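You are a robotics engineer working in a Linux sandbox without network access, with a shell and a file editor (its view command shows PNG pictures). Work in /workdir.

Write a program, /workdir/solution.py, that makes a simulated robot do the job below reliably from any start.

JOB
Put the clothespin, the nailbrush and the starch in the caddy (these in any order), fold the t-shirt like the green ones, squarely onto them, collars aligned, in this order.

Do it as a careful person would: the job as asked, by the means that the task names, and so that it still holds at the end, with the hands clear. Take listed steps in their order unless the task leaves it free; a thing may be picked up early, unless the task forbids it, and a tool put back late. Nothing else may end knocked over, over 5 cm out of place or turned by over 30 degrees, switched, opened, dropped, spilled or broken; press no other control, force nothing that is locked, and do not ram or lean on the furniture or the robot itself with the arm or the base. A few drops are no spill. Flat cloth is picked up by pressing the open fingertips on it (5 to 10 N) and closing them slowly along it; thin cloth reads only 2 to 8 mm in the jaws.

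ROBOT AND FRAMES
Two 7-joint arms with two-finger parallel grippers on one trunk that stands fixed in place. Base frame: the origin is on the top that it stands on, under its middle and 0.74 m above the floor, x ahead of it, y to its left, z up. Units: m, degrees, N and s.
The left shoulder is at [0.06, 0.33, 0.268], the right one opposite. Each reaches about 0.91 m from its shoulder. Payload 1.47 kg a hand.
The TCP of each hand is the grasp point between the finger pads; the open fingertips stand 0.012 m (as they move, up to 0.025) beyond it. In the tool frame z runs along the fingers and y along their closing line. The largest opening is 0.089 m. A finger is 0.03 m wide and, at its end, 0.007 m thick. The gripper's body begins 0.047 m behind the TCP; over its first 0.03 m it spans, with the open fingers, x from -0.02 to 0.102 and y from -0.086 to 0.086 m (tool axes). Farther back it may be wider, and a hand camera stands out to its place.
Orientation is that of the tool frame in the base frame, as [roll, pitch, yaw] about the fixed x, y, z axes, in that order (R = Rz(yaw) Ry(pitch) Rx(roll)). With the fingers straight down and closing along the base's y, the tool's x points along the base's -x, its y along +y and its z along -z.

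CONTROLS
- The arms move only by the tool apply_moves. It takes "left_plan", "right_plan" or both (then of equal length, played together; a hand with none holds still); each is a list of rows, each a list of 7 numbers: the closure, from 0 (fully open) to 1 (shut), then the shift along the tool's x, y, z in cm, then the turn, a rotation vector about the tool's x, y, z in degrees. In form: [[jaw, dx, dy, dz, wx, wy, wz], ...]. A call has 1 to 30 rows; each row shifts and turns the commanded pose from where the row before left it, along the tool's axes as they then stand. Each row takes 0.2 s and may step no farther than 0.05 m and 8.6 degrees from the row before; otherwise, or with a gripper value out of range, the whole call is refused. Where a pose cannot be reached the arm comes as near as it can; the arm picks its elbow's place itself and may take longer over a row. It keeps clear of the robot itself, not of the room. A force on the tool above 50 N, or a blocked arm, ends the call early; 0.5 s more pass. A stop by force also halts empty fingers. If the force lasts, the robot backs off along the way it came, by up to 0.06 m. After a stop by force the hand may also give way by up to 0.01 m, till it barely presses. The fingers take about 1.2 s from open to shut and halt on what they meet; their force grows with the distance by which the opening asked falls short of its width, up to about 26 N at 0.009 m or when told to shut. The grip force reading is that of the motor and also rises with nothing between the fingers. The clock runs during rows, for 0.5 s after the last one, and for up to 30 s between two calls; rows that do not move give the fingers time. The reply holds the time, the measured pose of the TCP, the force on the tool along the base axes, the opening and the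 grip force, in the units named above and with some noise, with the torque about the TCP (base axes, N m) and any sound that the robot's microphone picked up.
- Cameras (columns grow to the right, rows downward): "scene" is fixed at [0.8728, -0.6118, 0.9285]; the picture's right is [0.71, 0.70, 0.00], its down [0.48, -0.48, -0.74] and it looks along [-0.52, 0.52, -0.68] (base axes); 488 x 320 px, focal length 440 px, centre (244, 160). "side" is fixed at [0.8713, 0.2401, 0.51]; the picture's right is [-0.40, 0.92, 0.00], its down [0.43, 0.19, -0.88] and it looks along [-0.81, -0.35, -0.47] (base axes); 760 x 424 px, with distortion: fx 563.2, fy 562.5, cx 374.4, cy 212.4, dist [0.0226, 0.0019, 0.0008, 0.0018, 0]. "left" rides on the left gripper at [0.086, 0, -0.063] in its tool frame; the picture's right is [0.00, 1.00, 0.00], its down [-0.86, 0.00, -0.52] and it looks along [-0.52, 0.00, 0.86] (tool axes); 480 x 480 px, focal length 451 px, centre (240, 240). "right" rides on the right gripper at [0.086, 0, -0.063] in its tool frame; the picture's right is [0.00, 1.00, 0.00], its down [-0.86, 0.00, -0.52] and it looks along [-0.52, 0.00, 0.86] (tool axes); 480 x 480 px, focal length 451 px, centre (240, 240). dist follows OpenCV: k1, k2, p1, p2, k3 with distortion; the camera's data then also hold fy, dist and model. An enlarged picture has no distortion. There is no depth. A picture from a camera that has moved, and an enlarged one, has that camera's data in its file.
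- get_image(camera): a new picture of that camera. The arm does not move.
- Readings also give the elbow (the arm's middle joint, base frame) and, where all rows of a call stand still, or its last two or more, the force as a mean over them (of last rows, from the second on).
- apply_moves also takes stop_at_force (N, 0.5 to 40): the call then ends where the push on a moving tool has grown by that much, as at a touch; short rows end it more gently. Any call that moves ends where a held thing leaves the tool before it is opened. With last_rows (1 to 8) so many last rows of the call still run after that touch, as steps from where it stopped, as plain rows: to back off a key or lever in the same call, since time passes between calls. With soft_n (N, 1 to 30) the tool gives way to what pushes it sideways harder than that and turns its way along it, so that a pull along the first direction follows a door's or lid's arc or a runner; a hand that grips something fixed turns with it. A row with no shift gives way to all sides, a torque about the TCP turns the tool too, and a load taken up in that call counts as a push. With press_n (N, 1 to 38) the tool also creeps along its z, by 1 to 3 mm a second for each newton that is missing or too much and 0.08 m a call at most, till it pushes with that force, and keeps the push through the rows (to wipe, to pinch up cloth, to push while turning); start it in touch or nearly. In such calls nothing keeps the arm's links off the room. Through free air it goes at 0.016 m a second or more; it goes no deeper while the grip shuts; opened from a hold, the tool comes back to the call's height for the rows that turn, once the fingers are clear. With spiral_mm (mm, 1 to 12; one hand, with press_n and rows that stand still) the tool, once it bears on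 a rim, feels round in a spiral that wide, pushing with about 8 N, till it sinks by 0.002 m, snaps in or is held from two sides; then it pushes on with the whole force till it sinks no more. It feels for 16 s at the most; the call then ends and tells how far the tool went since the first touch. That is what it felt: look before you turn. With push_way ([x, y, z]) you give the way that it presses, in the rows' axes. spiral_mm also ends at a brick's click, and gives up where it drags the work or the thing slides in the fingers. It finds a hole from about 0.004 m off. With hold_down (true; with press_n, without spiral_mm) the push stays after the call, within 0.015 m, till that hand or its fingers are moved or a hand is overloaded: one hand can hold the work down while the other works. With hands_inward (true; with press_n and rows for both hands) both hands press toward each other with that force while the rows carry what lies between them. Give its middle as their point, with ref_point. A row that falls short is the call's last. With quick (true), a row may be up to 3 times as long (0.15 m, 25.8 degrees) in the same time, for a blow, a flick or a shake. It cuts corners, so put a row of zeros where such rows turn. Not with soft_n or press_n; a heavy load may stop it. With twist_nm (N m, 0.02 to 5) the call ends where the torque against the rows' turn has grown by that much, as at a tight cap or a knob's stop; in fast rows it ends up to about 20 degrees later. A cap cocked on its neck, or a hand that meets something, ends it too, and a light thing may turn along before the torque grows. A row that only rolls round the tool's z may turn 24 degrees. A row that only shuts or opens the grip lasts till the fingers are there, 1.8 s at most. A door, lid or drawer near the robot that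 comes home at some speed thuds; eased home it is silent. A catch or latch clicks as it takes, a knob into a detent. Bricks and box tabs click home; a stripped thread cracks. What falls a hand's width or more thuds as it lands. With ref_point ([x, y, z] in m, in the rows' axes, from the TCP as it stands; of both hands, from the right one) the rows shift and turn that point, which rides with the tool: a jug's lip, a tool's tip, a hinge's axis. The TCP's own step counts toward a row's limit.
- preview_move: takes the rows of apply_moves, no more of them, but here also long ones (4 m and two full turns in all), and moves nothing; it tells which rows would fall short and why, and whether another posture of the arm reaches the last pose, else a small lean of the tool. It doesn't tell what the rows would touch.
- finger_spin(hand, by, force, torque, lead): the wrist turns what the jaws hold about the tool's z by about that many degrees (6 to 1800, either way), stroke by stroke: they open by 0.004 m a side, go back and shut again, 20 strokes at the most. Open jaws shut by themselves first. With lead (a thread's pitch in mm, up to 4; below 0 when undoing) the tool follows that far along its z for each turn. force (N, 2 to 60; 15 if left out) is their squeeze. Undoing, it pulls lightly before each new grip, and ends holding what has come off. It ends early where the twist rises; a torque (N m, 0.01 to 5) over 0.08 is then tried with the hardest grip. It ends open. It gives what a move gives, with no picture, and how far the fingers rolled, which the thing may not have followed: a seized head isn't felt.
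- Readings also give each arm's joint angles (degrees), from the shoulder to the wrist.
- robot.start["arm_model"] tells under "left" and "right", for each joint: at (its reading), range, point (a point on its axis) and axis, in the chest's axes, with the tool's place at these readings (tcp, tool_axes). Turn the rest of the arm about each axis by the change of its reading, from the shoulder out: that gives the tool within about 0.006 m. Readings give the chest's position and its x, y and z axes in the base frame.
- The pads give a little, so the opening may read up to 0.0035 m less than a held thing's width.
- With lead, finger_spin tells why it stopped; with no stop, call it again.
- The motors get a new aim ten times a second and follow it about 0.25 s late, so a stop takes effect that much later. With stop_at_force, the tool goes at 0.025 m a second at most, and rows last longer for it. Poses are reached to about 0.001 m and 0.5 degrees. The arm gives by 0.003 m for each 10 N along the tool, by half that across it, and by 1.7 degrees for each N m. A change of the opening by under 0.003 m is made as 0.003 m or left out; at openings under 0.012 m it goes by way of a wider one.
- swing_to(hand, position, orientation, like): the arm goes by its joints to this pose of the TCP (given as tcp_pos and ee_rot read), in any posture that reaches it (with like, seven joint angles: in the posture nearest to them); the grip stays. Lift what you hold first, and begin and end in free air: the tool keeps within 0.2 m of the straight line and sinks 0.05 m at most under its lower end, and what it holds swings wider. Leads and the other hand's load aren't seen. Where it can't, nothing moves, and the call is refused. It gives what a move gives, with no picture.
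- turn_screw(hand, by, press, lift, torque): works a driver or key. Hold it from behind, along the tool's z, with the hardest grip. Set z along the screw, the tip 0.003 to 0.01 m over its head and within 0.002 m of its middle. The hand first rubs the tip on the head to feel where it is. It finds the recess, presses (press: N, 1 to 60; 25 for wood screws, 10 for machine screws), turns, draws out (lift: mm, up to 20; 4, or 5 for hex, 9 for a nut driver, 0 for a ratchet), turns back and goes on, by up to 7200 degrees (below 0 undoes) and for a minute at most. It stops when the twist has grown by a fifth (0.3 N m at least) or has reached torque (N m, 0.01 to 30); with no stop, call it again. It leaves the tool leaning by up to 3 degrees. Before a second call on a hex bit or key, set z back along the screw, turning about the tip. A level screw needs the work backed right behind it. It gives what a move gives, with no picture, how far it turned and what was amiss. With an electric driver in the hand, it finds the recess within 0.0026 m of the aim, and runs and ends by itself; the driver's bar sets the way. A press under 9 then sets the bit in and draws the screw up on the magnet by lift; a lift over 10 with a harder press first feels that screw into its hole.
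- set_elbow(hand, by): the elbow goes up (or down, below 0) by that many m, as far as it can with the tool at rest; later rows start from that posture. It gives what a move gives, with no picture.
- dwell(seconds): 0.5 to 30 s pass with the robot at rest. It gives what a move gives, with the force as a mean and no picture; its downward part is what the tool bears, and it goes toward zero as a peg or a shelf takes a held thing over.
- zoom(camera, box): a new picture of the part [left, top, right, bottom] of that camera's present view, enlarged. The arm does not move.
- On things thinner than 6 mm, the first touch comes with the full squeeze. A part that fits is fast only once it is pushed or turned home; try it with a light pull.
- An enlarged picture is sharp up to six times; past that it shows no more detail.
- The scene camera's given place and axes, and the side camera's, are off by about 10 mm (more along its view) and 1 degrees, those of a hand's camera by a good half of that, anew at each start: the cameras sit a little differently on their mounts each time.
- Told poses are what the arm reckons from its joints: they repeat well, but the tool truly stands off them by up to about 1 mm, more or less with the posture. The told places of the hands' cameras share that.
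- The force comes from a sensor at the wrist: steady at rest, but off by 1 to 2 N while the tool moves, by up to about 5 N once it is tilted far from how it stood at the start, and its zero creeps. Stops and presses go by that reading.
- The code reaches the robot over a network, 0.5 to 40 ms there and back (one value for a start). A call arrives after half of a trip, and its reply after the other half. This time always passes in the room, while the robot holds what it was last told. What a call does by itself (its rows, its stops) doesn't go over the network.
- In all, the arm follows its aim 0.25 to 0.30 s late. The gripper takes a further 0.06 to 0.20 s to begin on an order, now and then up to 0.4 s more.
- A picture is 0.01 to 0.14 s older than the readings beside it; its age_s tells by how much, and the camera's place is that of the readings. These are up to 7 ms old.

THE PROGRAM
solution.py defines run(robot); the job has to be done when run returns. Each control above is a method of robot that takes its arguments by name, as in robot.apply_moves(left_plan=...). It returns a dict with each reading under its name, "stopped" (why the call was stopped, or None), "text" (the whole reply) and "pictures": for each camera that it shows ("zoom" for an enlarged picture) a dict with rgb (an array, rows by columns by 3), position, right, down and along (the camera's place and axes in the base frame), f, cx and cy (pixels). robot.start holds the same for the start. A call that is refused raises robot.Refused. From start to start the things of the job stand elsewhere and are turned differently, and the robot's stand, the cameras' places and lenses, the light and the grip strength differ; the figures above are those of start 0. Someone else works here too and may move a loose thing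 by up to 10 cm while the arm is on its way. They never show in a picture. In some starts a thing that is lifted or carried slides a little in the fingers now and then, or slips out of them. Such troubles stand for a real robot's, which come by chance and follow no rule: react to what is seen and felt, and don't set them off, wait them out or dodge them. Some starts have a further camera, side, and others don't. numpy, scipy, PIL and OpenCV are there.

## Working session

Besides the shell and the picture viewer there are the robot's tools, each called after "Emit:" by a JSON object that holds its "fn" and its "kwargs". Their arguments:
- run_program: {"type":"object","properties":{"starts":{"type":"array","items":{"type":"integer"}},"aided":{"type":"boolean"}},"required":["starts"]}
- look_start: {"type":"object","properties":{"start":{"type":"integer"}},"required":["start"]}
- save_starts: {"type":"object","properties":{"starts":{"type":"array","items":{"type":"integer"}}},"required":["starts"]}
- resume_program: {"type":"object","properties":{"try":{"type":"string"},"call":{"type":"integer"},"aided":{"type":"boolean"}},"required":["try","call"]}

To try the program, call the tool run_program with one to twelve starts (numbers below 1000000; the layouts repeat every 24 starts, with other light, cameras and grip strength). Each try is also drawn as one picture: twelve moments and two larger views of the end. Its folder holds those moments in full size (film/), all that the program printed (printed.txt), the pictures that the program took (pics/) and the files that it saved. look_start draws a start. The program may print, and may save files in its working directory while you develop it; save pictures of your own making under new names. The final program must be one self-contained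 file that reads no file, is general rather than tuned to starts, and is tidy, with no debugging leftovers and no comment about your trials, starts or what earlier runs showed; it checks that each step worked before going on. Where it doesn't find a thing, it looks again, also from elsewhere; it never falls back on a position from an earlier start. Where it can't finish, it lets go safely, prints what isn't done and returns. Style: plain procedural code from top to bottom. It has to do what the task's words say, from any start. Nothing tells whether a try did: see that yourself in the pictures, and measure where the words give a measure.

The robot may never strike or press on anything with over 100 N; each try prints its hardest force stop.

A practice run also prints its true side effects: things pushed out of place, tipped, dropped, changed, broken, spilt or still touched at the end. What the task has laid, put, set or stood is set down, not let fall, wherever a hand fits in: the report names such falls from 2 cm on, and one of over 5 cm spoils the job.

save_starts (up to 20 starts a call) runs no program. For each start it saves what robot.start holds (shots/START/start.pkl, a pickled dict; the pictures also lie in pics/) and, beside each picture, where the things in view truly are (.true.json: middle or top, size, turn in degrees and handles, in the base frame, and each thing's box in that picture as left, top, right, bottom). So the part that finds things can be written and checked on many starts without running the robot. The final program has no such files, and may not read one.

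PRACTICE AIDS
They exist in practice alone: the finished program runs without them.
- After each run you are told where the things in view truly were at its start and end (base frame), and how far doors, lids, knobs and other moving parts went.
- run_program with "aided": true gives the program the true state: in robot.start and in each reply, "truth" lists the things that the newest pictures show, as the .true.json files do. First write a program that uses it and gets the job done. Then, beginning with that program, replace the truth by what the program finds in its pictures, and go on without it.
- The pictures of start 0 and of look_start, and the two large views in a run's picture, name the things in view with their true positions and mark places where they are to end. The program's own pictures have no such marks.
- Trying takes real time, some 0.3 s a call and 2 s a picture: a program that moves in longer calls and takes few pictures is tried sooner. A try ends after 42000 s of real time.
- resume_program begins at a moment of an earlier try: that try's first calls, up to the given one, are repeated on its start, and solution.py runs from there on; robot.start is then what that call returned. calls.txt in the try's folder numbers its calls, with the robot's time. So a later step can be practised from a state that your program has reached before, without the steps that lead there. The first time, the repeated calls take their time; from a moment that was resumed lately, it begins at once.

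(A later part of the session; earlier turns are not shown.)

```bash
cd /workdir; cat src/g_pile.py src/h_run.py src/dev.py src/x018.py; cat b.sh
```

```text
# ---------------------------------------------------------------- onto the pile

PUSH_JAWS = 0.07
SPINE_GRIPS = {LEFT: (0.07, 8), RIGHT: (-0.07, -12)}  # each hand's place across the folded shirt, and its tilt


def follow_pile(near, covered):
    """Find the pile again close to a point, with the shirt on it or without. Gives the view."""
    view = look_down(LEFT, near, 0.5)
    mask = view["masks"]["pile"] | (shirt_mask(view) if covered else 0)
    patches = [patch for patch in outlines(view, mask, SIZE["pile"][2], bridge=0.016) if area_of(patch) > 0.025]
    if not patches:
        look_at_pile(PILE_LOOKOUTS)
        return view
    outline, before = min(patches, key=lambda patch: distance(patch.mean(0), near)), state["pile"]["frame"][2]
    angle = before + (angle_of(tightest_axis(outline)) - before + 45) % 90 - 45
    middle = box_along(outline, direction(angle))[0]
    state["pile"] = dict(middle=middle, axis=direction(angle), frame=np.append(middle - 0.109 * direction(angle), angle))
    log("pile now", middle.round(3), round(angle, 1), "aim", np.round(near, 3), state.get("greens"))  # DEV
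    return view


def push_pose(middle, facing, depth, slant, flip, tilt):
    """The left hand's pose with both fingertips against a side of the pile, or None where it has no such pose."""
    point = middle - direction(facing + slant) * (depth / 2 + 0.017) / np.cos(np.radians(slant))
    cramped = np.clip(0.225 - distance(point, SHOULDER[LEFT]), 0, 0.03) * unit(point - SHOULDER[LEFT])
    point = point + 0.5 * (cramped @ direction(facing + 90)) * direction(facing + 90)
    yaw, lean = wound(LEFT, point, facing + flip), tilt * direction(facing) - 200 * cramped
    try:
        pose = pose_at(LEFT, point, -0.0045 if tilt else -0.002, yaw, PUSH_JAWS, lean, leeway=6)
    except NotDone:
        return None
    rise = np.abs(direction(yaw - angle_of(pose[4:6]))) @ (0.015, 0.042) * np.sin(np.radians(np.hypot(*pose[4:6])))
    return changed(pose, rise) if 15 < yaw - bearing(LEFT, point) < 345 else None


def next_push(target, heading, obstacles, tilt, failed):
    """The first of a few straight pushes that take the pile to the target: its kind, its poses and the pile's shift."""
    pile = state["pile"]
    rim = evenly(footprint(pile, "pile"), 0.015) - pile["middle"]
    steered = pile["frame"][2] + np.clip((heading - pile["frame"][2] + 180) % 360 - 180, -6, 6) - 2

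    def crowding(middle):
        return max(0.06 - depth_in(state["table"], middle),
                   *(depths_in(obstacle, rim + middle).max() + 0.02 for obstacle in obstacles))

    allowed, order = np.clip(crowding(pile["middle"]), 0, 0.05) + 0.002, itertools.count()
    queue, seen = [(0.0, 0, 0.0, pile["middle"], None)], set()
    while queue and len(seen) < 300:
        _, _, cost, middle, first = heapq.heappop(queue)
        if first and distance(middle, target) <= 0.018:
            return first
        if tuple(middle // 0.035) in seen:
            continue
        seen.add(tuple(middle // 0.035))
        straight = np.clip((angle_of(target - middle) - steered + 45) % 90 - 45, -15, 15)
        for side, slant, flip in itertools.product(range(4), (0, -7, 7, -15, 15, straight), (0, 180)):
            facing, poses, span = steered + 90 * side, [], 1.0
            for length in np.arange(-0.03, 0.42, 0.015):
                shift = length * direction(facing + slant)
                poses.append(push_pose(middle + shift, facing, SIZE["pile"][side % 2], slant, flip, tilt))
                if poses[-1] is None or length > 0.01 and crowding(middle + shift) > allowed:
                    break
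                span = min(span, arm_at(LEFT, poses[-1])[1])
                if length > 0.01:
                    spent = cost + 1 + 0.005 * abs(slant) + length + (0 if first else 0.7 * failed.count((side, flip)))
                    spent += 20 * max(0, 0.21 - distance(poses[0], SHOULDER[LEFT])) + 60 * max(0, 0.145 - span)
                    left = distance(middle + shift, target)
                    heapq.heappush(queue, (spent + (left > 0.018) + 2 * left, next(order), spent, middle + shift,
                                           first or ((side, flip), poses[:], shift)))
    raise NotDone("there is no way to push the pile")


def push(poses, way):
    """Bring the fingers down beside the pile and go through the poses. True if nothing stopped them."""
    if not travel(LEFT, hover(LEFT, poses[0], 0.13)):
        return False
    move({LEFT: hover(LEFT, poses[0], 0.05)})
    move({LEFT: poses[0]}, stop_at_force=6)
    raised = pose_now(LEFT)[2] - poses[0][2]
    pushed = raised < 0.012 and move(*({LEFT: changed(pose, raised * (raised > 0.002))} for pose in poses[1:]))
    move({LEFT: changed(pose_now(LEFT), 0.004, shift=-0.025 * way)})
    return pushed


def push_pile(target, heading, bundle=None):
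    """Slide the pile over the table to the target, past the folded shirt or else with the shirt on it."""
    covered, failed = bundle is None, []
    obstacles = robot_footprints() + ([] if covered else [bundle])
    for _ in range(8):
        if distance(state["pile"]["middle"], target) < 0.03:
            return
        t0 = time.time()  # DEV
        kind, poses, shift = next_push(target, heading, obstacles, 13 if covered else 0, failed)
        log("push", shift.round(3), round((angle_of(shift) - state["pile"]["frame"][2]) % 360), round(time.time() - t0, 1))  # DEV
        if not push(poses, unit(shift)):
            failed.append(kind)
        follow_pile(state["pile"]["middle"] + shift, covered)
    raise NotDone("the pile does not slide to its place")


def spine_poses(frame, z, lean=0):
    """Poses of both shut hands close together across a frame, leaning apart."""
    return {hand: pose_at(hand, placed(frame, (0, across)), z, frame[2] + 270, 0, (-lean, -tilt) @ axes_of(frame))
            for hand, (across, tilt) in SPINE_GRIPS.items()}


def lay_on_pile(frame, outline):
    """Hang the folded shirt from its spine and lay it on the pile like a page, so that its front comes up."""
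    pinch({hand: pinch_pose(hand, placed(frame, (0.01, across)), 0.014, frame[2] + 270, 0.04, tilt)
           for hand, (across, tilt) in SPINE_GRIPS.items()}, force=8)
    length = in_frame(frame, outline)[:, 0].max()
    hang = length - 0.031
    end = np.append(placed(state["pile"]["frame"], (0.096 + length / 2 - hang, 0)), state["pile"]["frame"][2] % 360 - 181.8)
    log("lay", frame.round(3), round(length, 3), end.round(3))  # DEV

    def shifted(start, along):
        return np.append(placed(start, (along, 0)), start[2])

    lifted, above = shifted(frame, 0.11), shifted(end, -hang - 0.007)
    carry(spine_poses(shifted(frame, 0.037), 0.08),
          *(spine_poses(lifted + (above - lifted) * share, PILE_TOP + hang + 0.04) for share in np.linspace(0, 1, 5)))
    watch([*above[:2], 0.17], 0.2, "over")  # DEV
    carry(*(spine_poses(end + (above - end) * share, PILE_TOP + 0.016 + rise * hang, lean) for share, rise, lean in
            ((0.96, 0.85, 3), (0.72, 0.62, 11), (0.36, 0.32, 20), (0.11, 0.1, 25), (0, 0, 28))), step=0.03)
    release(HANDS)
    park(RIGHT)


def fault_on_pile():
    """What is amiss with the shirt on the pile, or None."""
    frame = state["pile"]["frame"]
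    view = look_down(LEFT, state["pile"]["middle"], 0.5)
    outline = shirt_outline(view, PILE_TOP + 0.016, bridge=0.045)
    watch([*state["pile"]["middle"], 0.04], 0.17, "res")  # DEV
    suns = [patch.mean(0) for patch in outlines(view, view["masks"]["sun"], PILE_TOP + 0.03)
            if outline is not None and area_of(patch) > 0.001 and depth_in(outline, patch.mean(0)) > 0.01]
    if not suns:
        return "the t-shirt's front does not show on the pile"
    local = in_frame(frame, evenly(outline, 0.002))
    beyond = np.array([FOLDED.min(0) - local.min(0), local.max(0) - FOLDED.max(0)]) - (0.005, 0.002)
    beside = local[np.abs(local[:, 0] - 0.1) < 0.085, 1]
    log("result", beyond.round(3).tolist(), "fill", round(area_of(outline) / np.prod(np.ptp(local, axis=0)), 3), "sun", in_frame(frame, suns[0]).round(3), "out", [len(s) and float(round(s.max() - np.median(s), 3)) for s in (beside[beside > 0], -beside[beside < 0])])  # DEV
    if max(np.abs(beyond).max(), np.abs(beyond.sum(0)).max()) > 0.025:
        return "the t-shirt's edges are off the pile's"
    sticks_out = max(side.max() - np.median(side) for side in (beside[beside > 0], -beside[beside < 0]))
    if sticks_out > 0.019 or area_of(outline) < 0.78 * np.prod(np.ptp(local, axis=0)):
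        return "the t-shirt is not square"
    if abs(in_frame(frame, suns[0])[1]) > 0.025:
        return "the t-shirt's front is not in the middle"
    return None




# ---------------------------------------------------------------- the job

DOCK = np.array([0.385, 0.3])  # about here both hands reach over the pile


def make_room():
    """Choose the working place and slide the caddy off it. Stops before that if the pile cannot be fetched."""
    next_push(DOCK, 180, robot_footprints(), 0, [])
    state["work"], shift = plan_room()
    log("room", state["work"].round(3), shift.round(3))  # DEV
    slide_caddy(state["caddy"]["middle"] + shift)


def bring_pile(frame, outline):
    """Only the left hand reaches the pile where it stands, so slide it next to the folded shirt."""
    look_at_pile([state["pile"]["middle"], *PILE_LOOKOUTS])
    pile = state["pile"]
    state.setdefault("pile home", (pile["middle"], pile["frame"][2]))
    breadth = (footprint(pile, "pile") - pile["middle"])[:, 1].max()
    bundle = footprint(dict(middle=placed(frame, (0.11, 0)), axis=direction(frame[2])), "pile")
    heading = np.clip(state["pile home"][1] % 360, 163, 197)
    push_pile(np.array([DOCK[0], outline[:, 1].max() + 0.07 + breadth]), heading, bundle)


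def clear_pile():
    """Take the shirt off the pile if it lies there, and slide the pile back to where it stood."""
    put_down()
    if "pile home" in state:
        outline = overview()[1]
        for _ in range(3):
            if depths_in(footprint(state["pile"], "pile"), outline).max() < 0:
                break
            fetch_shirt(outline)
            outline = overview()[1]
        look_at_pile([state["pile"]["middle"], *PILE_LOOKOUTS])
        push_pile(*state["pile home"], hull_of(outline)[::15])


def stack_shirt():
    """Fold the shirt onto the pile, anew where it comes out badly. Gives what is amiss in the end, or None."""
    state["holds left"] = 16
    for tries_left in (2, 1, 0):
        try:
            frame, outline = fold_shirt()
            watch([*outline.mean(0), 0.02], 0.17)  # DEV
            tag("dock")  # DEV
            bring_pile(frame, outline)
            tag("lay")  # DEV
            lay_on_pile(frame, outline)
        except NotDone as mishap:
            fault = str(mishap)
        else:
            fault = fault_on_pile()
            log("fault", fault)  # DEV
            fault = "forced" if V.pop("redo", False) else None if V.get("keep") else fault  # DEV
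            if fault is None or tries_left == 0:
                tag("home")  # DEV
                push_pile(*state["pile home"])
                return fault
        tag("undo")  # DEV
        clear_pile()
    return fault


def let_go():
    """Lower whatever the hands still hold until it bears, and take them out of the way."""
    for hand in HANDS:
        if opening_of(hand) > state["opening"][hand] + 0.002:
            move({hand: changed(pose_now(hand), -tips_now(hand)[2])}, stop_at_force=5)
            release([hand])
        park(hand)


def attempt(step, *arguments):
    """Do a step. Gives what is amiss after it, or None."""
    try:
        return step(*arguments)
    except (NotDone, state["robot"].Refused) as mishap:
        log(traceback.format_exc())  # DEV
        let_go()
        return str(mishap)
    except (Exception, SystemExit):  # DEV
        log(traceback.format_exc())  # DEV
        state["stop"] = True; return "dev"  # DEV


def run(robot):
    state.clear()
    state.update(robot=robot, readings=robot.start, opening={hand: MAX_OPENING for hand in HANDS},
                 mount={hand: np.zeros(6) for hand in HANDS}, greys={hand: np.zeros((0, 3)) for hand in HANDS})
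    variants(robot)  # DEV
    tag("survey")  # DEV
    fault = attempt(survey)
    tag("items")  # DEV
    fault = fault or attempt(fill_caddy)
    if fault:
        print(f"Not done: the caddy is not filled and the t-shirt is not folded, since {fault}.")
        return
    home = state["caddy"]["middle"]
    tag("room")  # DEV
    fault = attempt(make_room) or attempt(stack_shirt)
    if fault:
        print(f"Not done: the t-shirt does not lie neatly on the pile in its place, since {fault}.")
    tag("back")  # DEV
    if state.get("stop"): return  # DEV
    if not fault: fault_on_pile()  # DEV
    park(LEFT)
    fault = attempt(slide_caddy, home)
    if fault:
        print(f"Not done: the caddy is not back in its place, since {fault}.")
    park(RIGHT)
import os, pickle, time, traceback
def log(*a):
    with open('log.txt','a') as f: print(*a,file=f)
def startno(): return int(os.getcwd().split('start')[-1].split('_')[0])
def truth(name='yellow t-shirt'):
    return state.setdefault('truth',{}).get(name)
def keep_truth(r):
    for t in r.get('truth') or []: state.setdefault('truth',{})[t['name']]=t
    g=[(t['centre'],t['yaw']) for t in r.get('truth') or [] if 'green' in t['name']]
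    if g: state['greens']=g
def report(r,hs,n):
    t=time.time(); dt=t-state.get('clock',t); state['clock']=t
    log(f"  [{state.get('tag','')}] rows {n} t {r['time_s']} real {dt:.0f}",*[f"{h[0]} {tips_now(h).round(3).tolist()} {pose_now(h)[3:6].round().astype(int).tolist()} F{r[h+'_ft_force']} o{r[h+'_opening']} g{r[h+'_gripper_force']} e{r[h+'_elbow'][0]:.2f}" for h in hs],r['stopped'] or '',*[l[:260] for l in r['text'].split('\n') if 'short' in l or 'sound' in l.lower()])
def save(r,name):
    state['n']=state.get('n',0)+1
    pickle.dump(dict(r,state={k:v for k,v in state['readings'].items() if k not in('pictures','truth','arm_model')},mount=state['mount']),open(f"{state['n']:02d}_{state.get('tag','')}_{name}.pkl",'wb'))
class Spy:
    def __init__(s,r): s.r=r
    def __getattr__(s,k): return getattr(s.r,k)
    def get_image(s,camera):
        r=s.r.get_image(camera=camera); keep_truth(r); save(r,camera); return r
def _told(s,*a): Exception.__init__(s,*a); log("NOTDONE",*a) if "does not reach" not in a[0] or state.get("tag") not in ("dock","home","room","undo") else 0
NotDone.__init__=_told
def watch(c,half,name=''):
    for cam in ('scene','side'):
        p=state['robot'].start['pictures'].get(cam)
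        if p is None: continue
        d=np.array(c)-p['position']; z=d@p['along']; u=d@p['right']/z*p['f']+p['cx']; v=d@p['down']/z*p['f']+p['cy']; k=half/z*p['f']
        H,W=p['rgb'].shape[:2]; box=[int(max(0,u-k)),int(max(0,v-k)),int(min(W,u+k)),int(min(H,v+k))]
        if box[2]-box[0]>20 and box[3]-box[1]>20:
            try: r=state['robot'].zoom(camera=cam,box=box); keep_truth(r); save(r,name+cam)
            except state['robot'].Refused as e: log('refused',e)
def tag(t): state['tag']=t
V = {}
def variants(robot):
    keep_truth(robot.start); state["t0"] = time.time(); state["robot"] = Spy(robot)
    V.update(limit=7500, redo=False, keep=True)
    log(V)
#!/bin/bash
cd /workdir; ./build.sh solution.py a_head.py b_move.py c_see.py e_shapes.py d_items.py f_cloth.py g_pile.py dev.py "$@"; python3 -c "import ast;ast.parse(open('/workdir/solution.py').read())"
```

```bash
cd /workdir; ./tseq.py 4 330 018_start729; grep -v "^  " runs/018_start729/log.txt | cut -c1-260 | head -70
```

```text
{'limit': 7500, 'redo': False, 'keep': True}
mount {'left': [-5.1, -0.8, -1.1, -0.1, 0.3, 0.0], 'right': [1.0, 0.8, -2.0, -0.8, -0.4, 0.4]} 325
pile [  0.395   0.294 150.334] [0.301 0.348] 0.0 {'name': 'folded green t-shirt', 'centre': [0.303, 0.351, 0.01], 'size': [0.189, 0.229, 0.021], 'yaw': 58.0, 'tilt': 0, 'foot_top_z': [-0.002, 0.022]}
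inside {'nailbrush': 0.0, 'clothespin': 0.0, 'starch': 0.0}
pick nailbrush [ 0.374  -0.2241] 97.7 {'name': 'nailbrush', 'centre': [0.375, -0.222, 0.012], 'size': [0.078, 0.03, 0.024], 'yaw': -82.0, 'tilt': 0, 'foot_top_z': [0.0, 0.024]}
inside {'nailbrush': 0.93, 'clothespin': 0.0, 'starch': 0.0}
pick clothespin [ 0.4066 -0.3282] 63.5 {'name': 'clothespin', 'centre': [0.41, -0.327, 0.008], 'size': [0.085, 0.022, 0.016], 'yaw': -116.0, 'tilt': 0, 'foot_top_z': [0.0, 0.016]}
inside {'nailbrush': 0.92, 'clothespin': 0.8, 'starch': 0.0}
pick starch [ 0.3216 -0.4579] 91.0 {'name': 'starch', 'centre': [0.324, -0.458, 0.013], 'size': [0.066, 0.036, 0.026], 'yaw': 91.0, 'tilt': 0, 'foot_top_z': [0.0, 0.026]}
inside {'nailbrush': 0.91, 'clothespin': 0.82, 'starch': 0.9}
room [ 0.096 -0.024 -0.039] [-0.011 -0.051]
inside {'nailbrush': 0.92, 'clothespin': 0.8, 'starch': 0.9}
slid [ 0.225 -0.385] [ 0.225 -0.385] {'name': 'caddy', 'centre': [0.235, -0.335, 0.021], 'size': [0.135, 0.15, 0.042], 'yaw': 90.0, 'tilt': 0, 'foot_top_z': [0.0, 0.042]}
truth ([[0.294, -0.061, 0.001], [0.314, -0.045, 0.001], [0.297, 0.024, 0.001], [0.367, -0.077, 0.007]], [0.243, -0.007, 0.01], 0.23, 0.068)
flat [-0.031 -0.079 28.637] work [ 0.096 -0.024 -0.039] gap 0.0393 body 0.16 collar 0.29 shoulders 0.0 [0.32611875 0.07786734]
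tail [0.384 0.017] 0.6 [[0.368, -0.062, 0.033], [0.309, 0.037, 0.002], [0.388, 0.003, 0.001], [0.367, -0.135, 0.176]]
span 0.41500000000000004
truth ([[0.332, -0.054, 0.002], [0.154, 0.157, 0.011], [0.134, 0.133, 0.015], [0.176, -0.212, 0.001]], [0.167, 0.009, 0.026], 0.29, 0.065)
flat [ 1.5000e-01 -6.0000e-03  1.0293e+01] work [ 0.096 -0.024 -0.039] gap 0.0421 body 0.3 collar 0.0 shoulders 0.0 [ 0.30937584 -0.0200954 ]
span 0.4750000000000001
truth ([[0.37, 0.023, 0.002], [0.127, 0.132, 0.013], [0.128, 0.108, 0.015], [0.135, -0.185, 0.006]], [0.281, -0.011, 0.067], 0.31, 0.097)
flat [ 0.132 -0.02   3.53 ] work [ 0.096 -0.024 -0.039] gap 0.0479 body 0.37 collar 0.0 shoulders 0.0 [ 0.35818951 -0.03205311]
tail [0.377 0.076] 0.6 [[0.342, -0.018, 0.001], [0.261, 0.096, 0.002], [0.388, -0.056, 0.001], [0.284, -0.119, 0.121]]
span 0.385
truth ([[0.392, 0.057, 0.002], [0.217, 0.171, 0.018], [0.316, 0.095, 0.007], [0.195, -0.206, 0.011]], [0.217, -0.135, 0.013], 0.45, 0.048)
flat [ 0.153 -0.014  1.421] work [ 0.096 -0.024 -0.039] gap 0.0394 body 0.47 collar 0.0 shoulders 0.0 [0.38366479 0.02018392]
span 0.44500000000000006
truth ([[0.317, 0.082, 0.029], [0.203, 0.123, 0.011], [0.471, 0.055, 0.001], [0.125, -0.176, 0.017]], [0.338, -0.165, 0.002], 0.52, 0.049)
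flat [  0.179  -0.019 -15.684] work [ 0.096 -0.024 -0.039] gap 0.0373 body 0.64 collar 0.0 shoulders 0.0 None
tail [0.373 0.14 ] 0.6 [[0.333, 0.092, 0.024], [0.369, 0.089, 0.002], [0.427, -0.102, 0.001], [0.343, -0.056, 0.082]]
span 0.4750000000000001
truth ([[0.162, 0.098, 0.002], [0.154, 0.102, 0.008], [0.385, -0.05, 0.006], [0.242, -0.171, 0.007]], [0.182, -0.176, 0.02], 0.33, 0.066)
flat [ 1.9400e-01 -1.8000e-02  2.2141e+01] work [ 0.096 -0.024 -0.039] gap 0.0461 body 0.29 collar 0.0 shoulders 0.0 [ 0.35063355 -0.0064251 ]
tail [0.44  0.107] 0.6 [[0.36, 0.121, 0.002], [0.422, 0.017, 0.015], [0.343, -0.165, 0.236], [0.32, 0.095, 0.011]]
NOTDONE a move ended early (stopped in row 6 (left hand): the held thing left the tool; the commanded pose is now the measured one)
truth ([[0.418, 0.096, 0.002], [0.421, 0.037, 0.03], [0.313, -0.171, 0.002], [0.336, 0.063, 0.001]], [0.29, -0.044, 0.003], 0.26, 0.07)
flat [  0.098   0.189 -23.791] work [ 0.096 -0.024 -0.039] gap 0.0375 body 0.17 collar 0.79 shoulders 0.0 None
span 0.385
truth ([[0.25, 0.119, 0.011], [0.264, 0.077, 0.014], [0.184, -0.175, 0.018], [0.471, 0.007, 0.003]], [0.289, -0.181, 0.002], 0.56, 0.042)
flat [ 0.129 -0.028 -5.706] work [ 0.096 -0.024 -0.039] gap 0.0371 body 0.71 collar 0.0 shoulders 0.0 [ 0.44799813 -0.02794556]
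span 0.41500000000000004
truth ([[0.45, 0.124, 0.002], [0.445, -0.181, 0.002], [0.114, -0.092, 0.009], [0.127, 0.13, 0.008]], [0.247, -0.071, 0.02], 0.65, 0.047)
flat [ 0.111 -0.006 -4.304] work [ 0.096 -0.024 -0.039] gap 0.0277 body 0.9 collar 0.06 shoulders 0.65 None
truth ([[0.1, 0.126, 0.017], [0.095, -0.175, 0.014], [0.457, -0.175, 0.012], [0.423, 0.219, 0.006]], [0.513, -0.025, 0.002], 0.95, 0.02)
flat [ 0.103 -0.025 -0.251] work [ 0.096 -0.024 -0.039] gap 0.0079 body 1.0 collar 1.0 shoulders 1.0 [ 0.52505885 -0.02276872]
tail [0.362 0.068] 0.6 [[0.431, 0.024, 0.008], [0.258, 0.081, 0.002], [0.345, -0.039, 0.009], [0.389, -0.16, 0.12]]
span 0.385
truth ([[0.233, 0.14, 0.017], [0.242, 0.202, 0.002], [0.44, -0.05, 0.001], [0.256, -0.197, 0.007]], [0.224, -0.195, 0.002], 0.57, 0.05)
flat [ 0.132 -0.047  4.419] work [ 0.096 -0.024 -0.039] gap 0.0454 body 0.63 collar 0.0 shoulders 0.0 [0.41906674 0.00937012]
Traceback (most recent call last):
SystemExit
```

View /workdir/view/a.png

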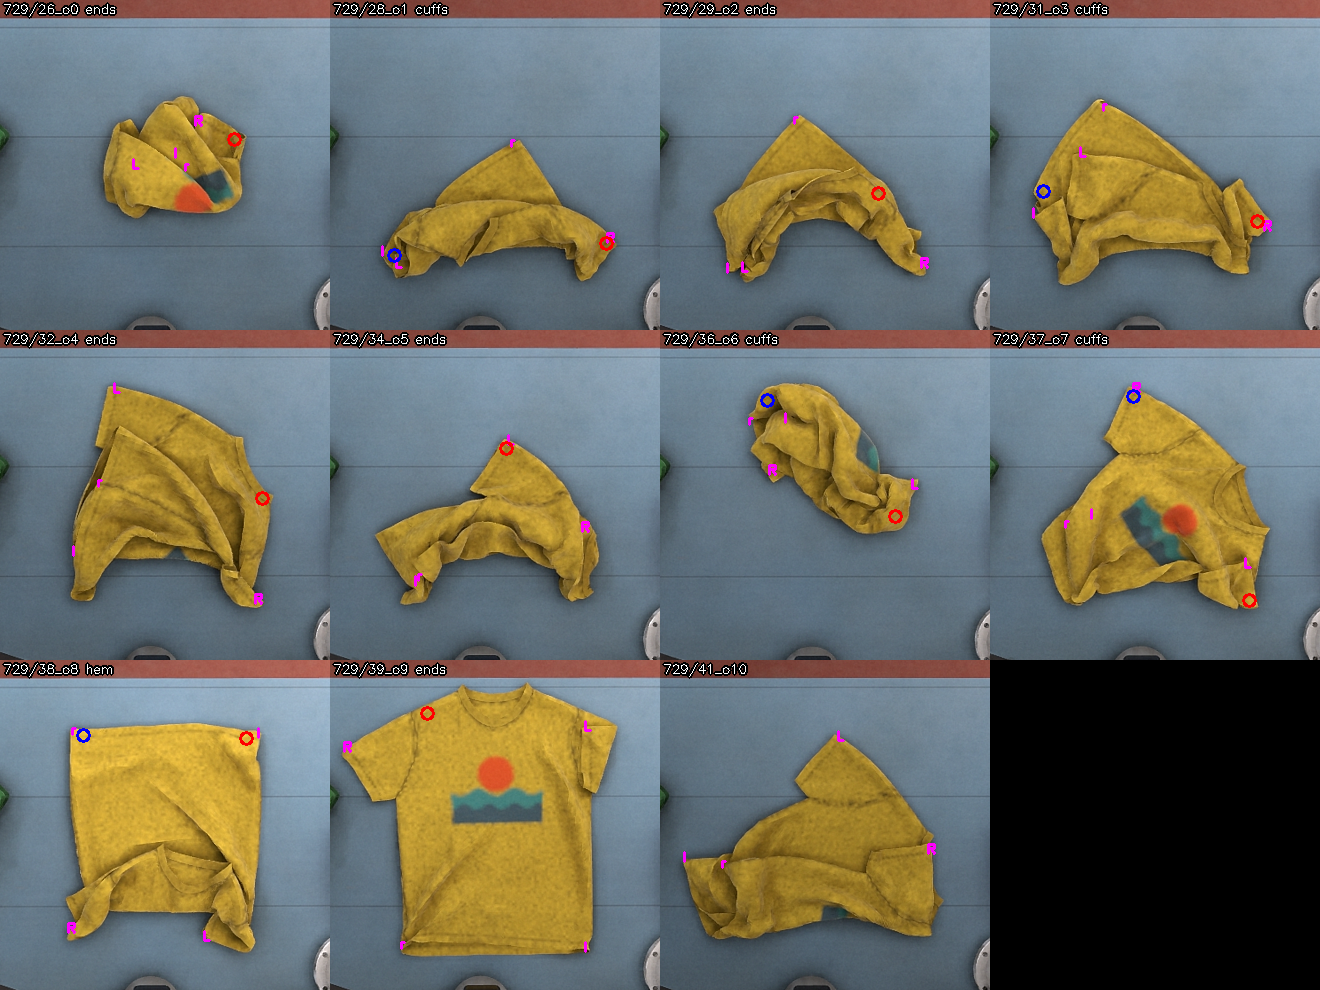

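```bash
cd /workdir; cat tends.py; cat tseq.py; cat off.py; ./tends.py 3 '018_start7*/*_ends0*'
```

```text
#!/usr/bin/env python3
# tends.py cols 'glob of ends pics' : tail picture (with truth + pinch) and the overview after it
import sys,re
from off import *
from mont import mont
ns=prog('a_head.py','b_move.py','c_see.py','e_shapes.py'); globals().update(ns)
def plan(v,m,hx,hy,S,z=.006):
    X,Y=np.arange(hx,-hx,-1/S),np.arange(hy,-hy,-1/S)
    G=m+np.dstack(np.meshgrid(X,Y,indexing='ij')).reshape(-1,2); c,ax=camera(v); r=(np.c_[G,np.full(len(G),z)]-c)@ax; px=np.float32(r[:,:2]/r[:,2:]*v['f']+239.5).reshape(len(X),len(Y),2)
    im=cv2.remap(v['rgb'],px,None,cv2.INTER_CUBIC)[...,::-1].copy(); P=lambda p:(int((m[1]+hy-p[1])*S),int((m[0]+hx-p[0])*S))
    t=v['truth'].get('yellow t-shirt')
    for k,p in enumerate(t['own_corners'] if t else []): cv2.putText(im,'rlLR'[k],(P(p)[0]-4,P(p)[1]+4),0,.45,(255,0,255),2)
    return im,P
if __name__=='__main__':
  ims=[];N=[]
  for f in [f for p in sys.argv[2:] for f in sorted(glob.glob('runs/'+p+'.pkl'))]:
    d=f.rsplit('/',1)[0]; L=open(d+'/log.txt').read(); fs=sorted(glob.glob(d+'/*.pkl'))
    for g in sorted(glob.glob(d+'/0[1-4]_*left.pkl')): viewof(ns,g)
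    work=np.array(re.search(r'room \[(.*?)\]',L).group(1).split(),float)
    k=[g for g in fs if '_ends' in g].index(f); tip=np.array(re.findall(r'tail \[(.*?)\]',L)[k].split(),float)
    a,P=plan(viewof(ns,f),placed(work,(0.25,0.03)),.14,.14,1100); cv2.circle(a,P(tip),6,(0,0,255),2)
    b,P=plan(viewof(ns,fs[fs.index(f)+1]),placed(work,(0.2,0)),.25,.25,616)
    ims.append(np.hstack([a[:306,:306],b[:306,:306]])); N.append(f.split('start')[1][:-9])
  mont(ims,'view/a.png',int(sys.argv[1]),None,N)
#!/usr/bin/env python3
# tseq.py cols px run... : overviews in order with truth letters and the hold taken after each
from tends import *
ims=[];N=[]; W=int(sys.argv[2])
for spec in sys.argv[3:]:
    d,_,first=spec.partition(':'); d='runs/'+d; L=open(d+'/log.txt').read(); work=np.array(re.search(r'room \[(.*?)\]',L).group(1).split(),float)
    for g in sorted(glob.glob(d+'/0[1-4]_*left.pkl')): viewof(ns,g)
    parts=re.split(r'\nflat ',L)[1:]
    for f,part in zip(sorted(glob.glob(d+'/*_o[0-9]*_left.pkl')),parts):
        if int(f.split('/')[-1].split('_')[0])<int(first or 0): continue
        im,P=plan(viewof(ns,f),placed(work,(0.2,0)),.27,.27,W/.54); kind=re.search(r'\[(hem|cuffs|ends|side)',part)
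        for l in part.split('\n'):
            if re.match(r'  \[(hem|cuffs|ends)',l) and 'rows 3 ' in l:
                for h,x,y,z,o in re.findall(r' ([lr]) \[(.*?), (.*?), (.*?)\] .*? o(\S+)',l):
                    if float(z)<.02 and float(o)<.02 and not(h=='l' and kind.group(1)=='ends'): cv2.circle(im,P((float(x),float(y))),6,(0,0,255) if h=='r' else (255,0,0),2)
        ims.append(im[:W,:W]); N.append(f.split('start')[1][:-9]+' '+(kind.group(1) if kind else ''))
mont(ims,'view/a.png',int(sys.argv[1]),None,N)
# offline access to the program's functions
import pickle,glob,sys,numpy as np,cv2
def prog(*parts):
    ns={}; exec(''.join(open('/workdir/src/'+p).read() for p in parts),ns); ns['log']=lambda *a:None; return ns
def viewof(ns,f):
    r=pickle.load(open(f,'rb')); k,p=list(r['pictures'].items())[0]; h=k if k in('left','right') else 'left' if f.endswith('left.pkl') else 'right'
    ns['state']['mount']=r.get('mount') or {x:np.zeros(6) for x in('left','right')}
    d=f.rsplit('/',1)[0]
    if ns.get('dir')!=d: ns['dir']=d; ns['state']['greys']={x:np.zeros((0,3)) for x in('left','right')}
    v=dict(p,hand=h); v['masks']=ns['colour_masks'](h,v['rgb']); v['truth']={t['name']:t for t in r.get('truth') or []}; return v
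```

View /workdir/view/a.png

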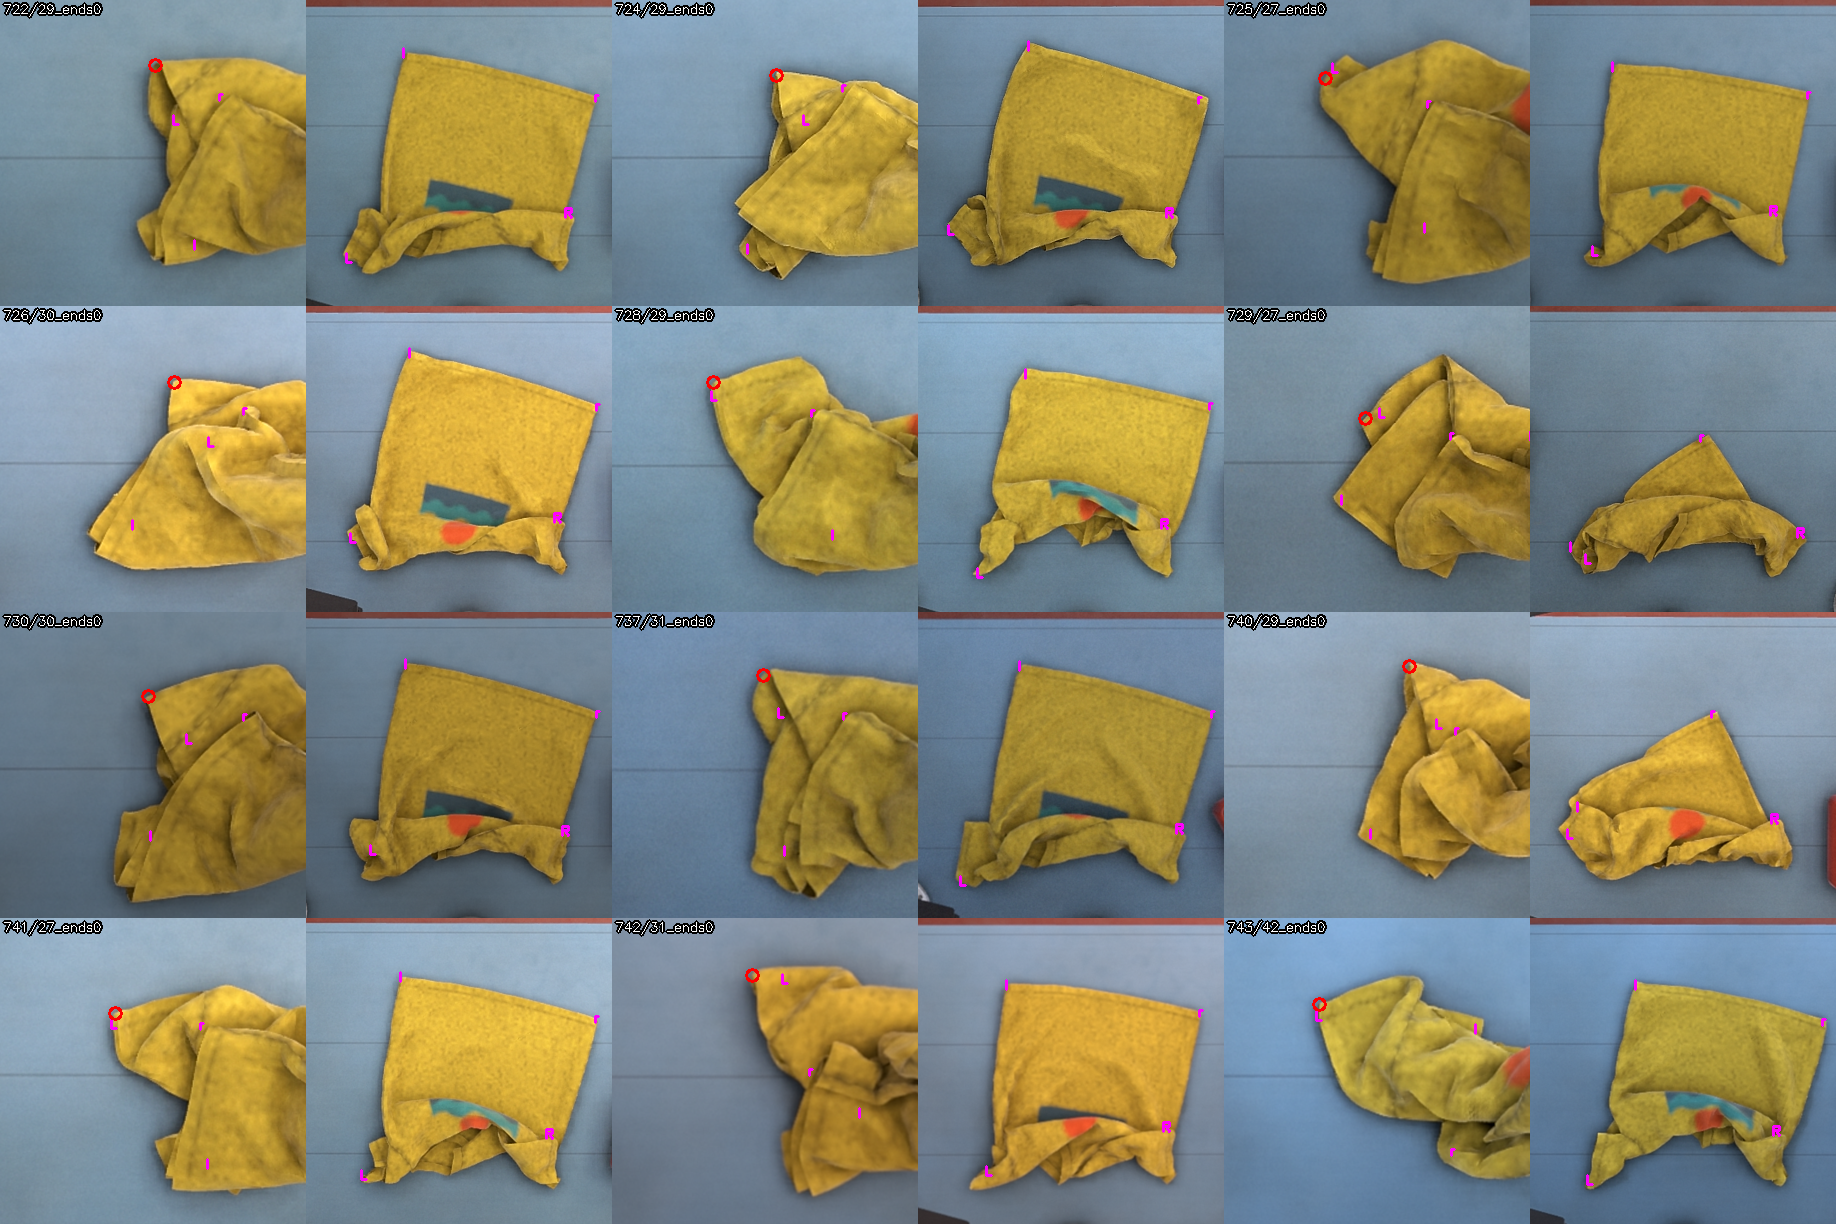

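```bash
cd /workdir; cat tc4.py; ls -d runs/01[3468]_* | while read d; do echo -n "$d $(ls $d/*_o[0-9]*_left.pkl 2>/dev/null | wc -l); "; done; ./tseq.py 6 300 018_start740 016_start719
```

```text
from tends import *
R=[]
for d in sorted(glob.glob('runs/01[2346]_*')+glob.glob('runs/009_*')):
    L=open(d+'/log.txt').read(); m=re.search(r'room \[(.*?)\]',L)
    if not m: continue
    state['work']=np.array(m.group(1).split()[:3],float)
    for g in sorted(glob.glob(d+'/0[1-4]_*left.pkl')): viewof(ns,g)
    for f in sorted(glob.glob(d+'/*_o[0-9]*_left.pkl'))[1:]:
        v=viewof(ns,f); o=shirt_outline(v); t=v['truth'].get('yellow t-shirt')
        if o is None or not t or find_hem(v,o) or t['lies_open']>.9: continue
        C=np.array(t['own_corners'])[:,:2]; p=find_cuffs(v,o)
        print(f[5:-9].ljust(22),t['lies_open'],p and [('rlLR'[int(np.argmin(np.linalg.norm(C-q,axis=1)))],int(np.linalg.norm(C-q,axis=1).min()*1000)) for q in p])
runs/013_start107 4; runs/013_start133 3; runs/013_start158 3; runs/013_start185 3; runs/013_start210 3; runs/013_start235 7; runs/013_start28 3; runs/013_start286 3; runs/013_start311 4; runs/013_start356 5; runs/013_start56 3; runs/013_start82 3; runs/014_start581 10; runs/014_start592 10; runs/014_start599 3; runs/014_start603 8; runs/014_start609 12; runs/014_start621 3; runs/014_start624 3; runs/014_start636 12; runs/014_start638 7; runs/014_start655 4; runs/014_start659 4; runs/014_start668 4; runs/016_start696 3; runs/016_start697 4; runs/016_start699 3; runs/016_start704 3; runs/016_start707 4; runs/016_start708 3; runs/016_start709 4; runs/016_start711 3; runs/016_start712 4; runs/016_start714 4; runs/016_start716 3; runs/016_start719 5; runs/018_start722 3; runs/018_start724 3; runs/018_start725 3; runs/018_start726 4; runs/018_start728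 3; runs/018_start729 11; runs/018_start730 4; runs/018_start737 3; runs/018_start740 9; runs/018_start741 3; runs/018_start742 3; runs/018_start743 3; 
```

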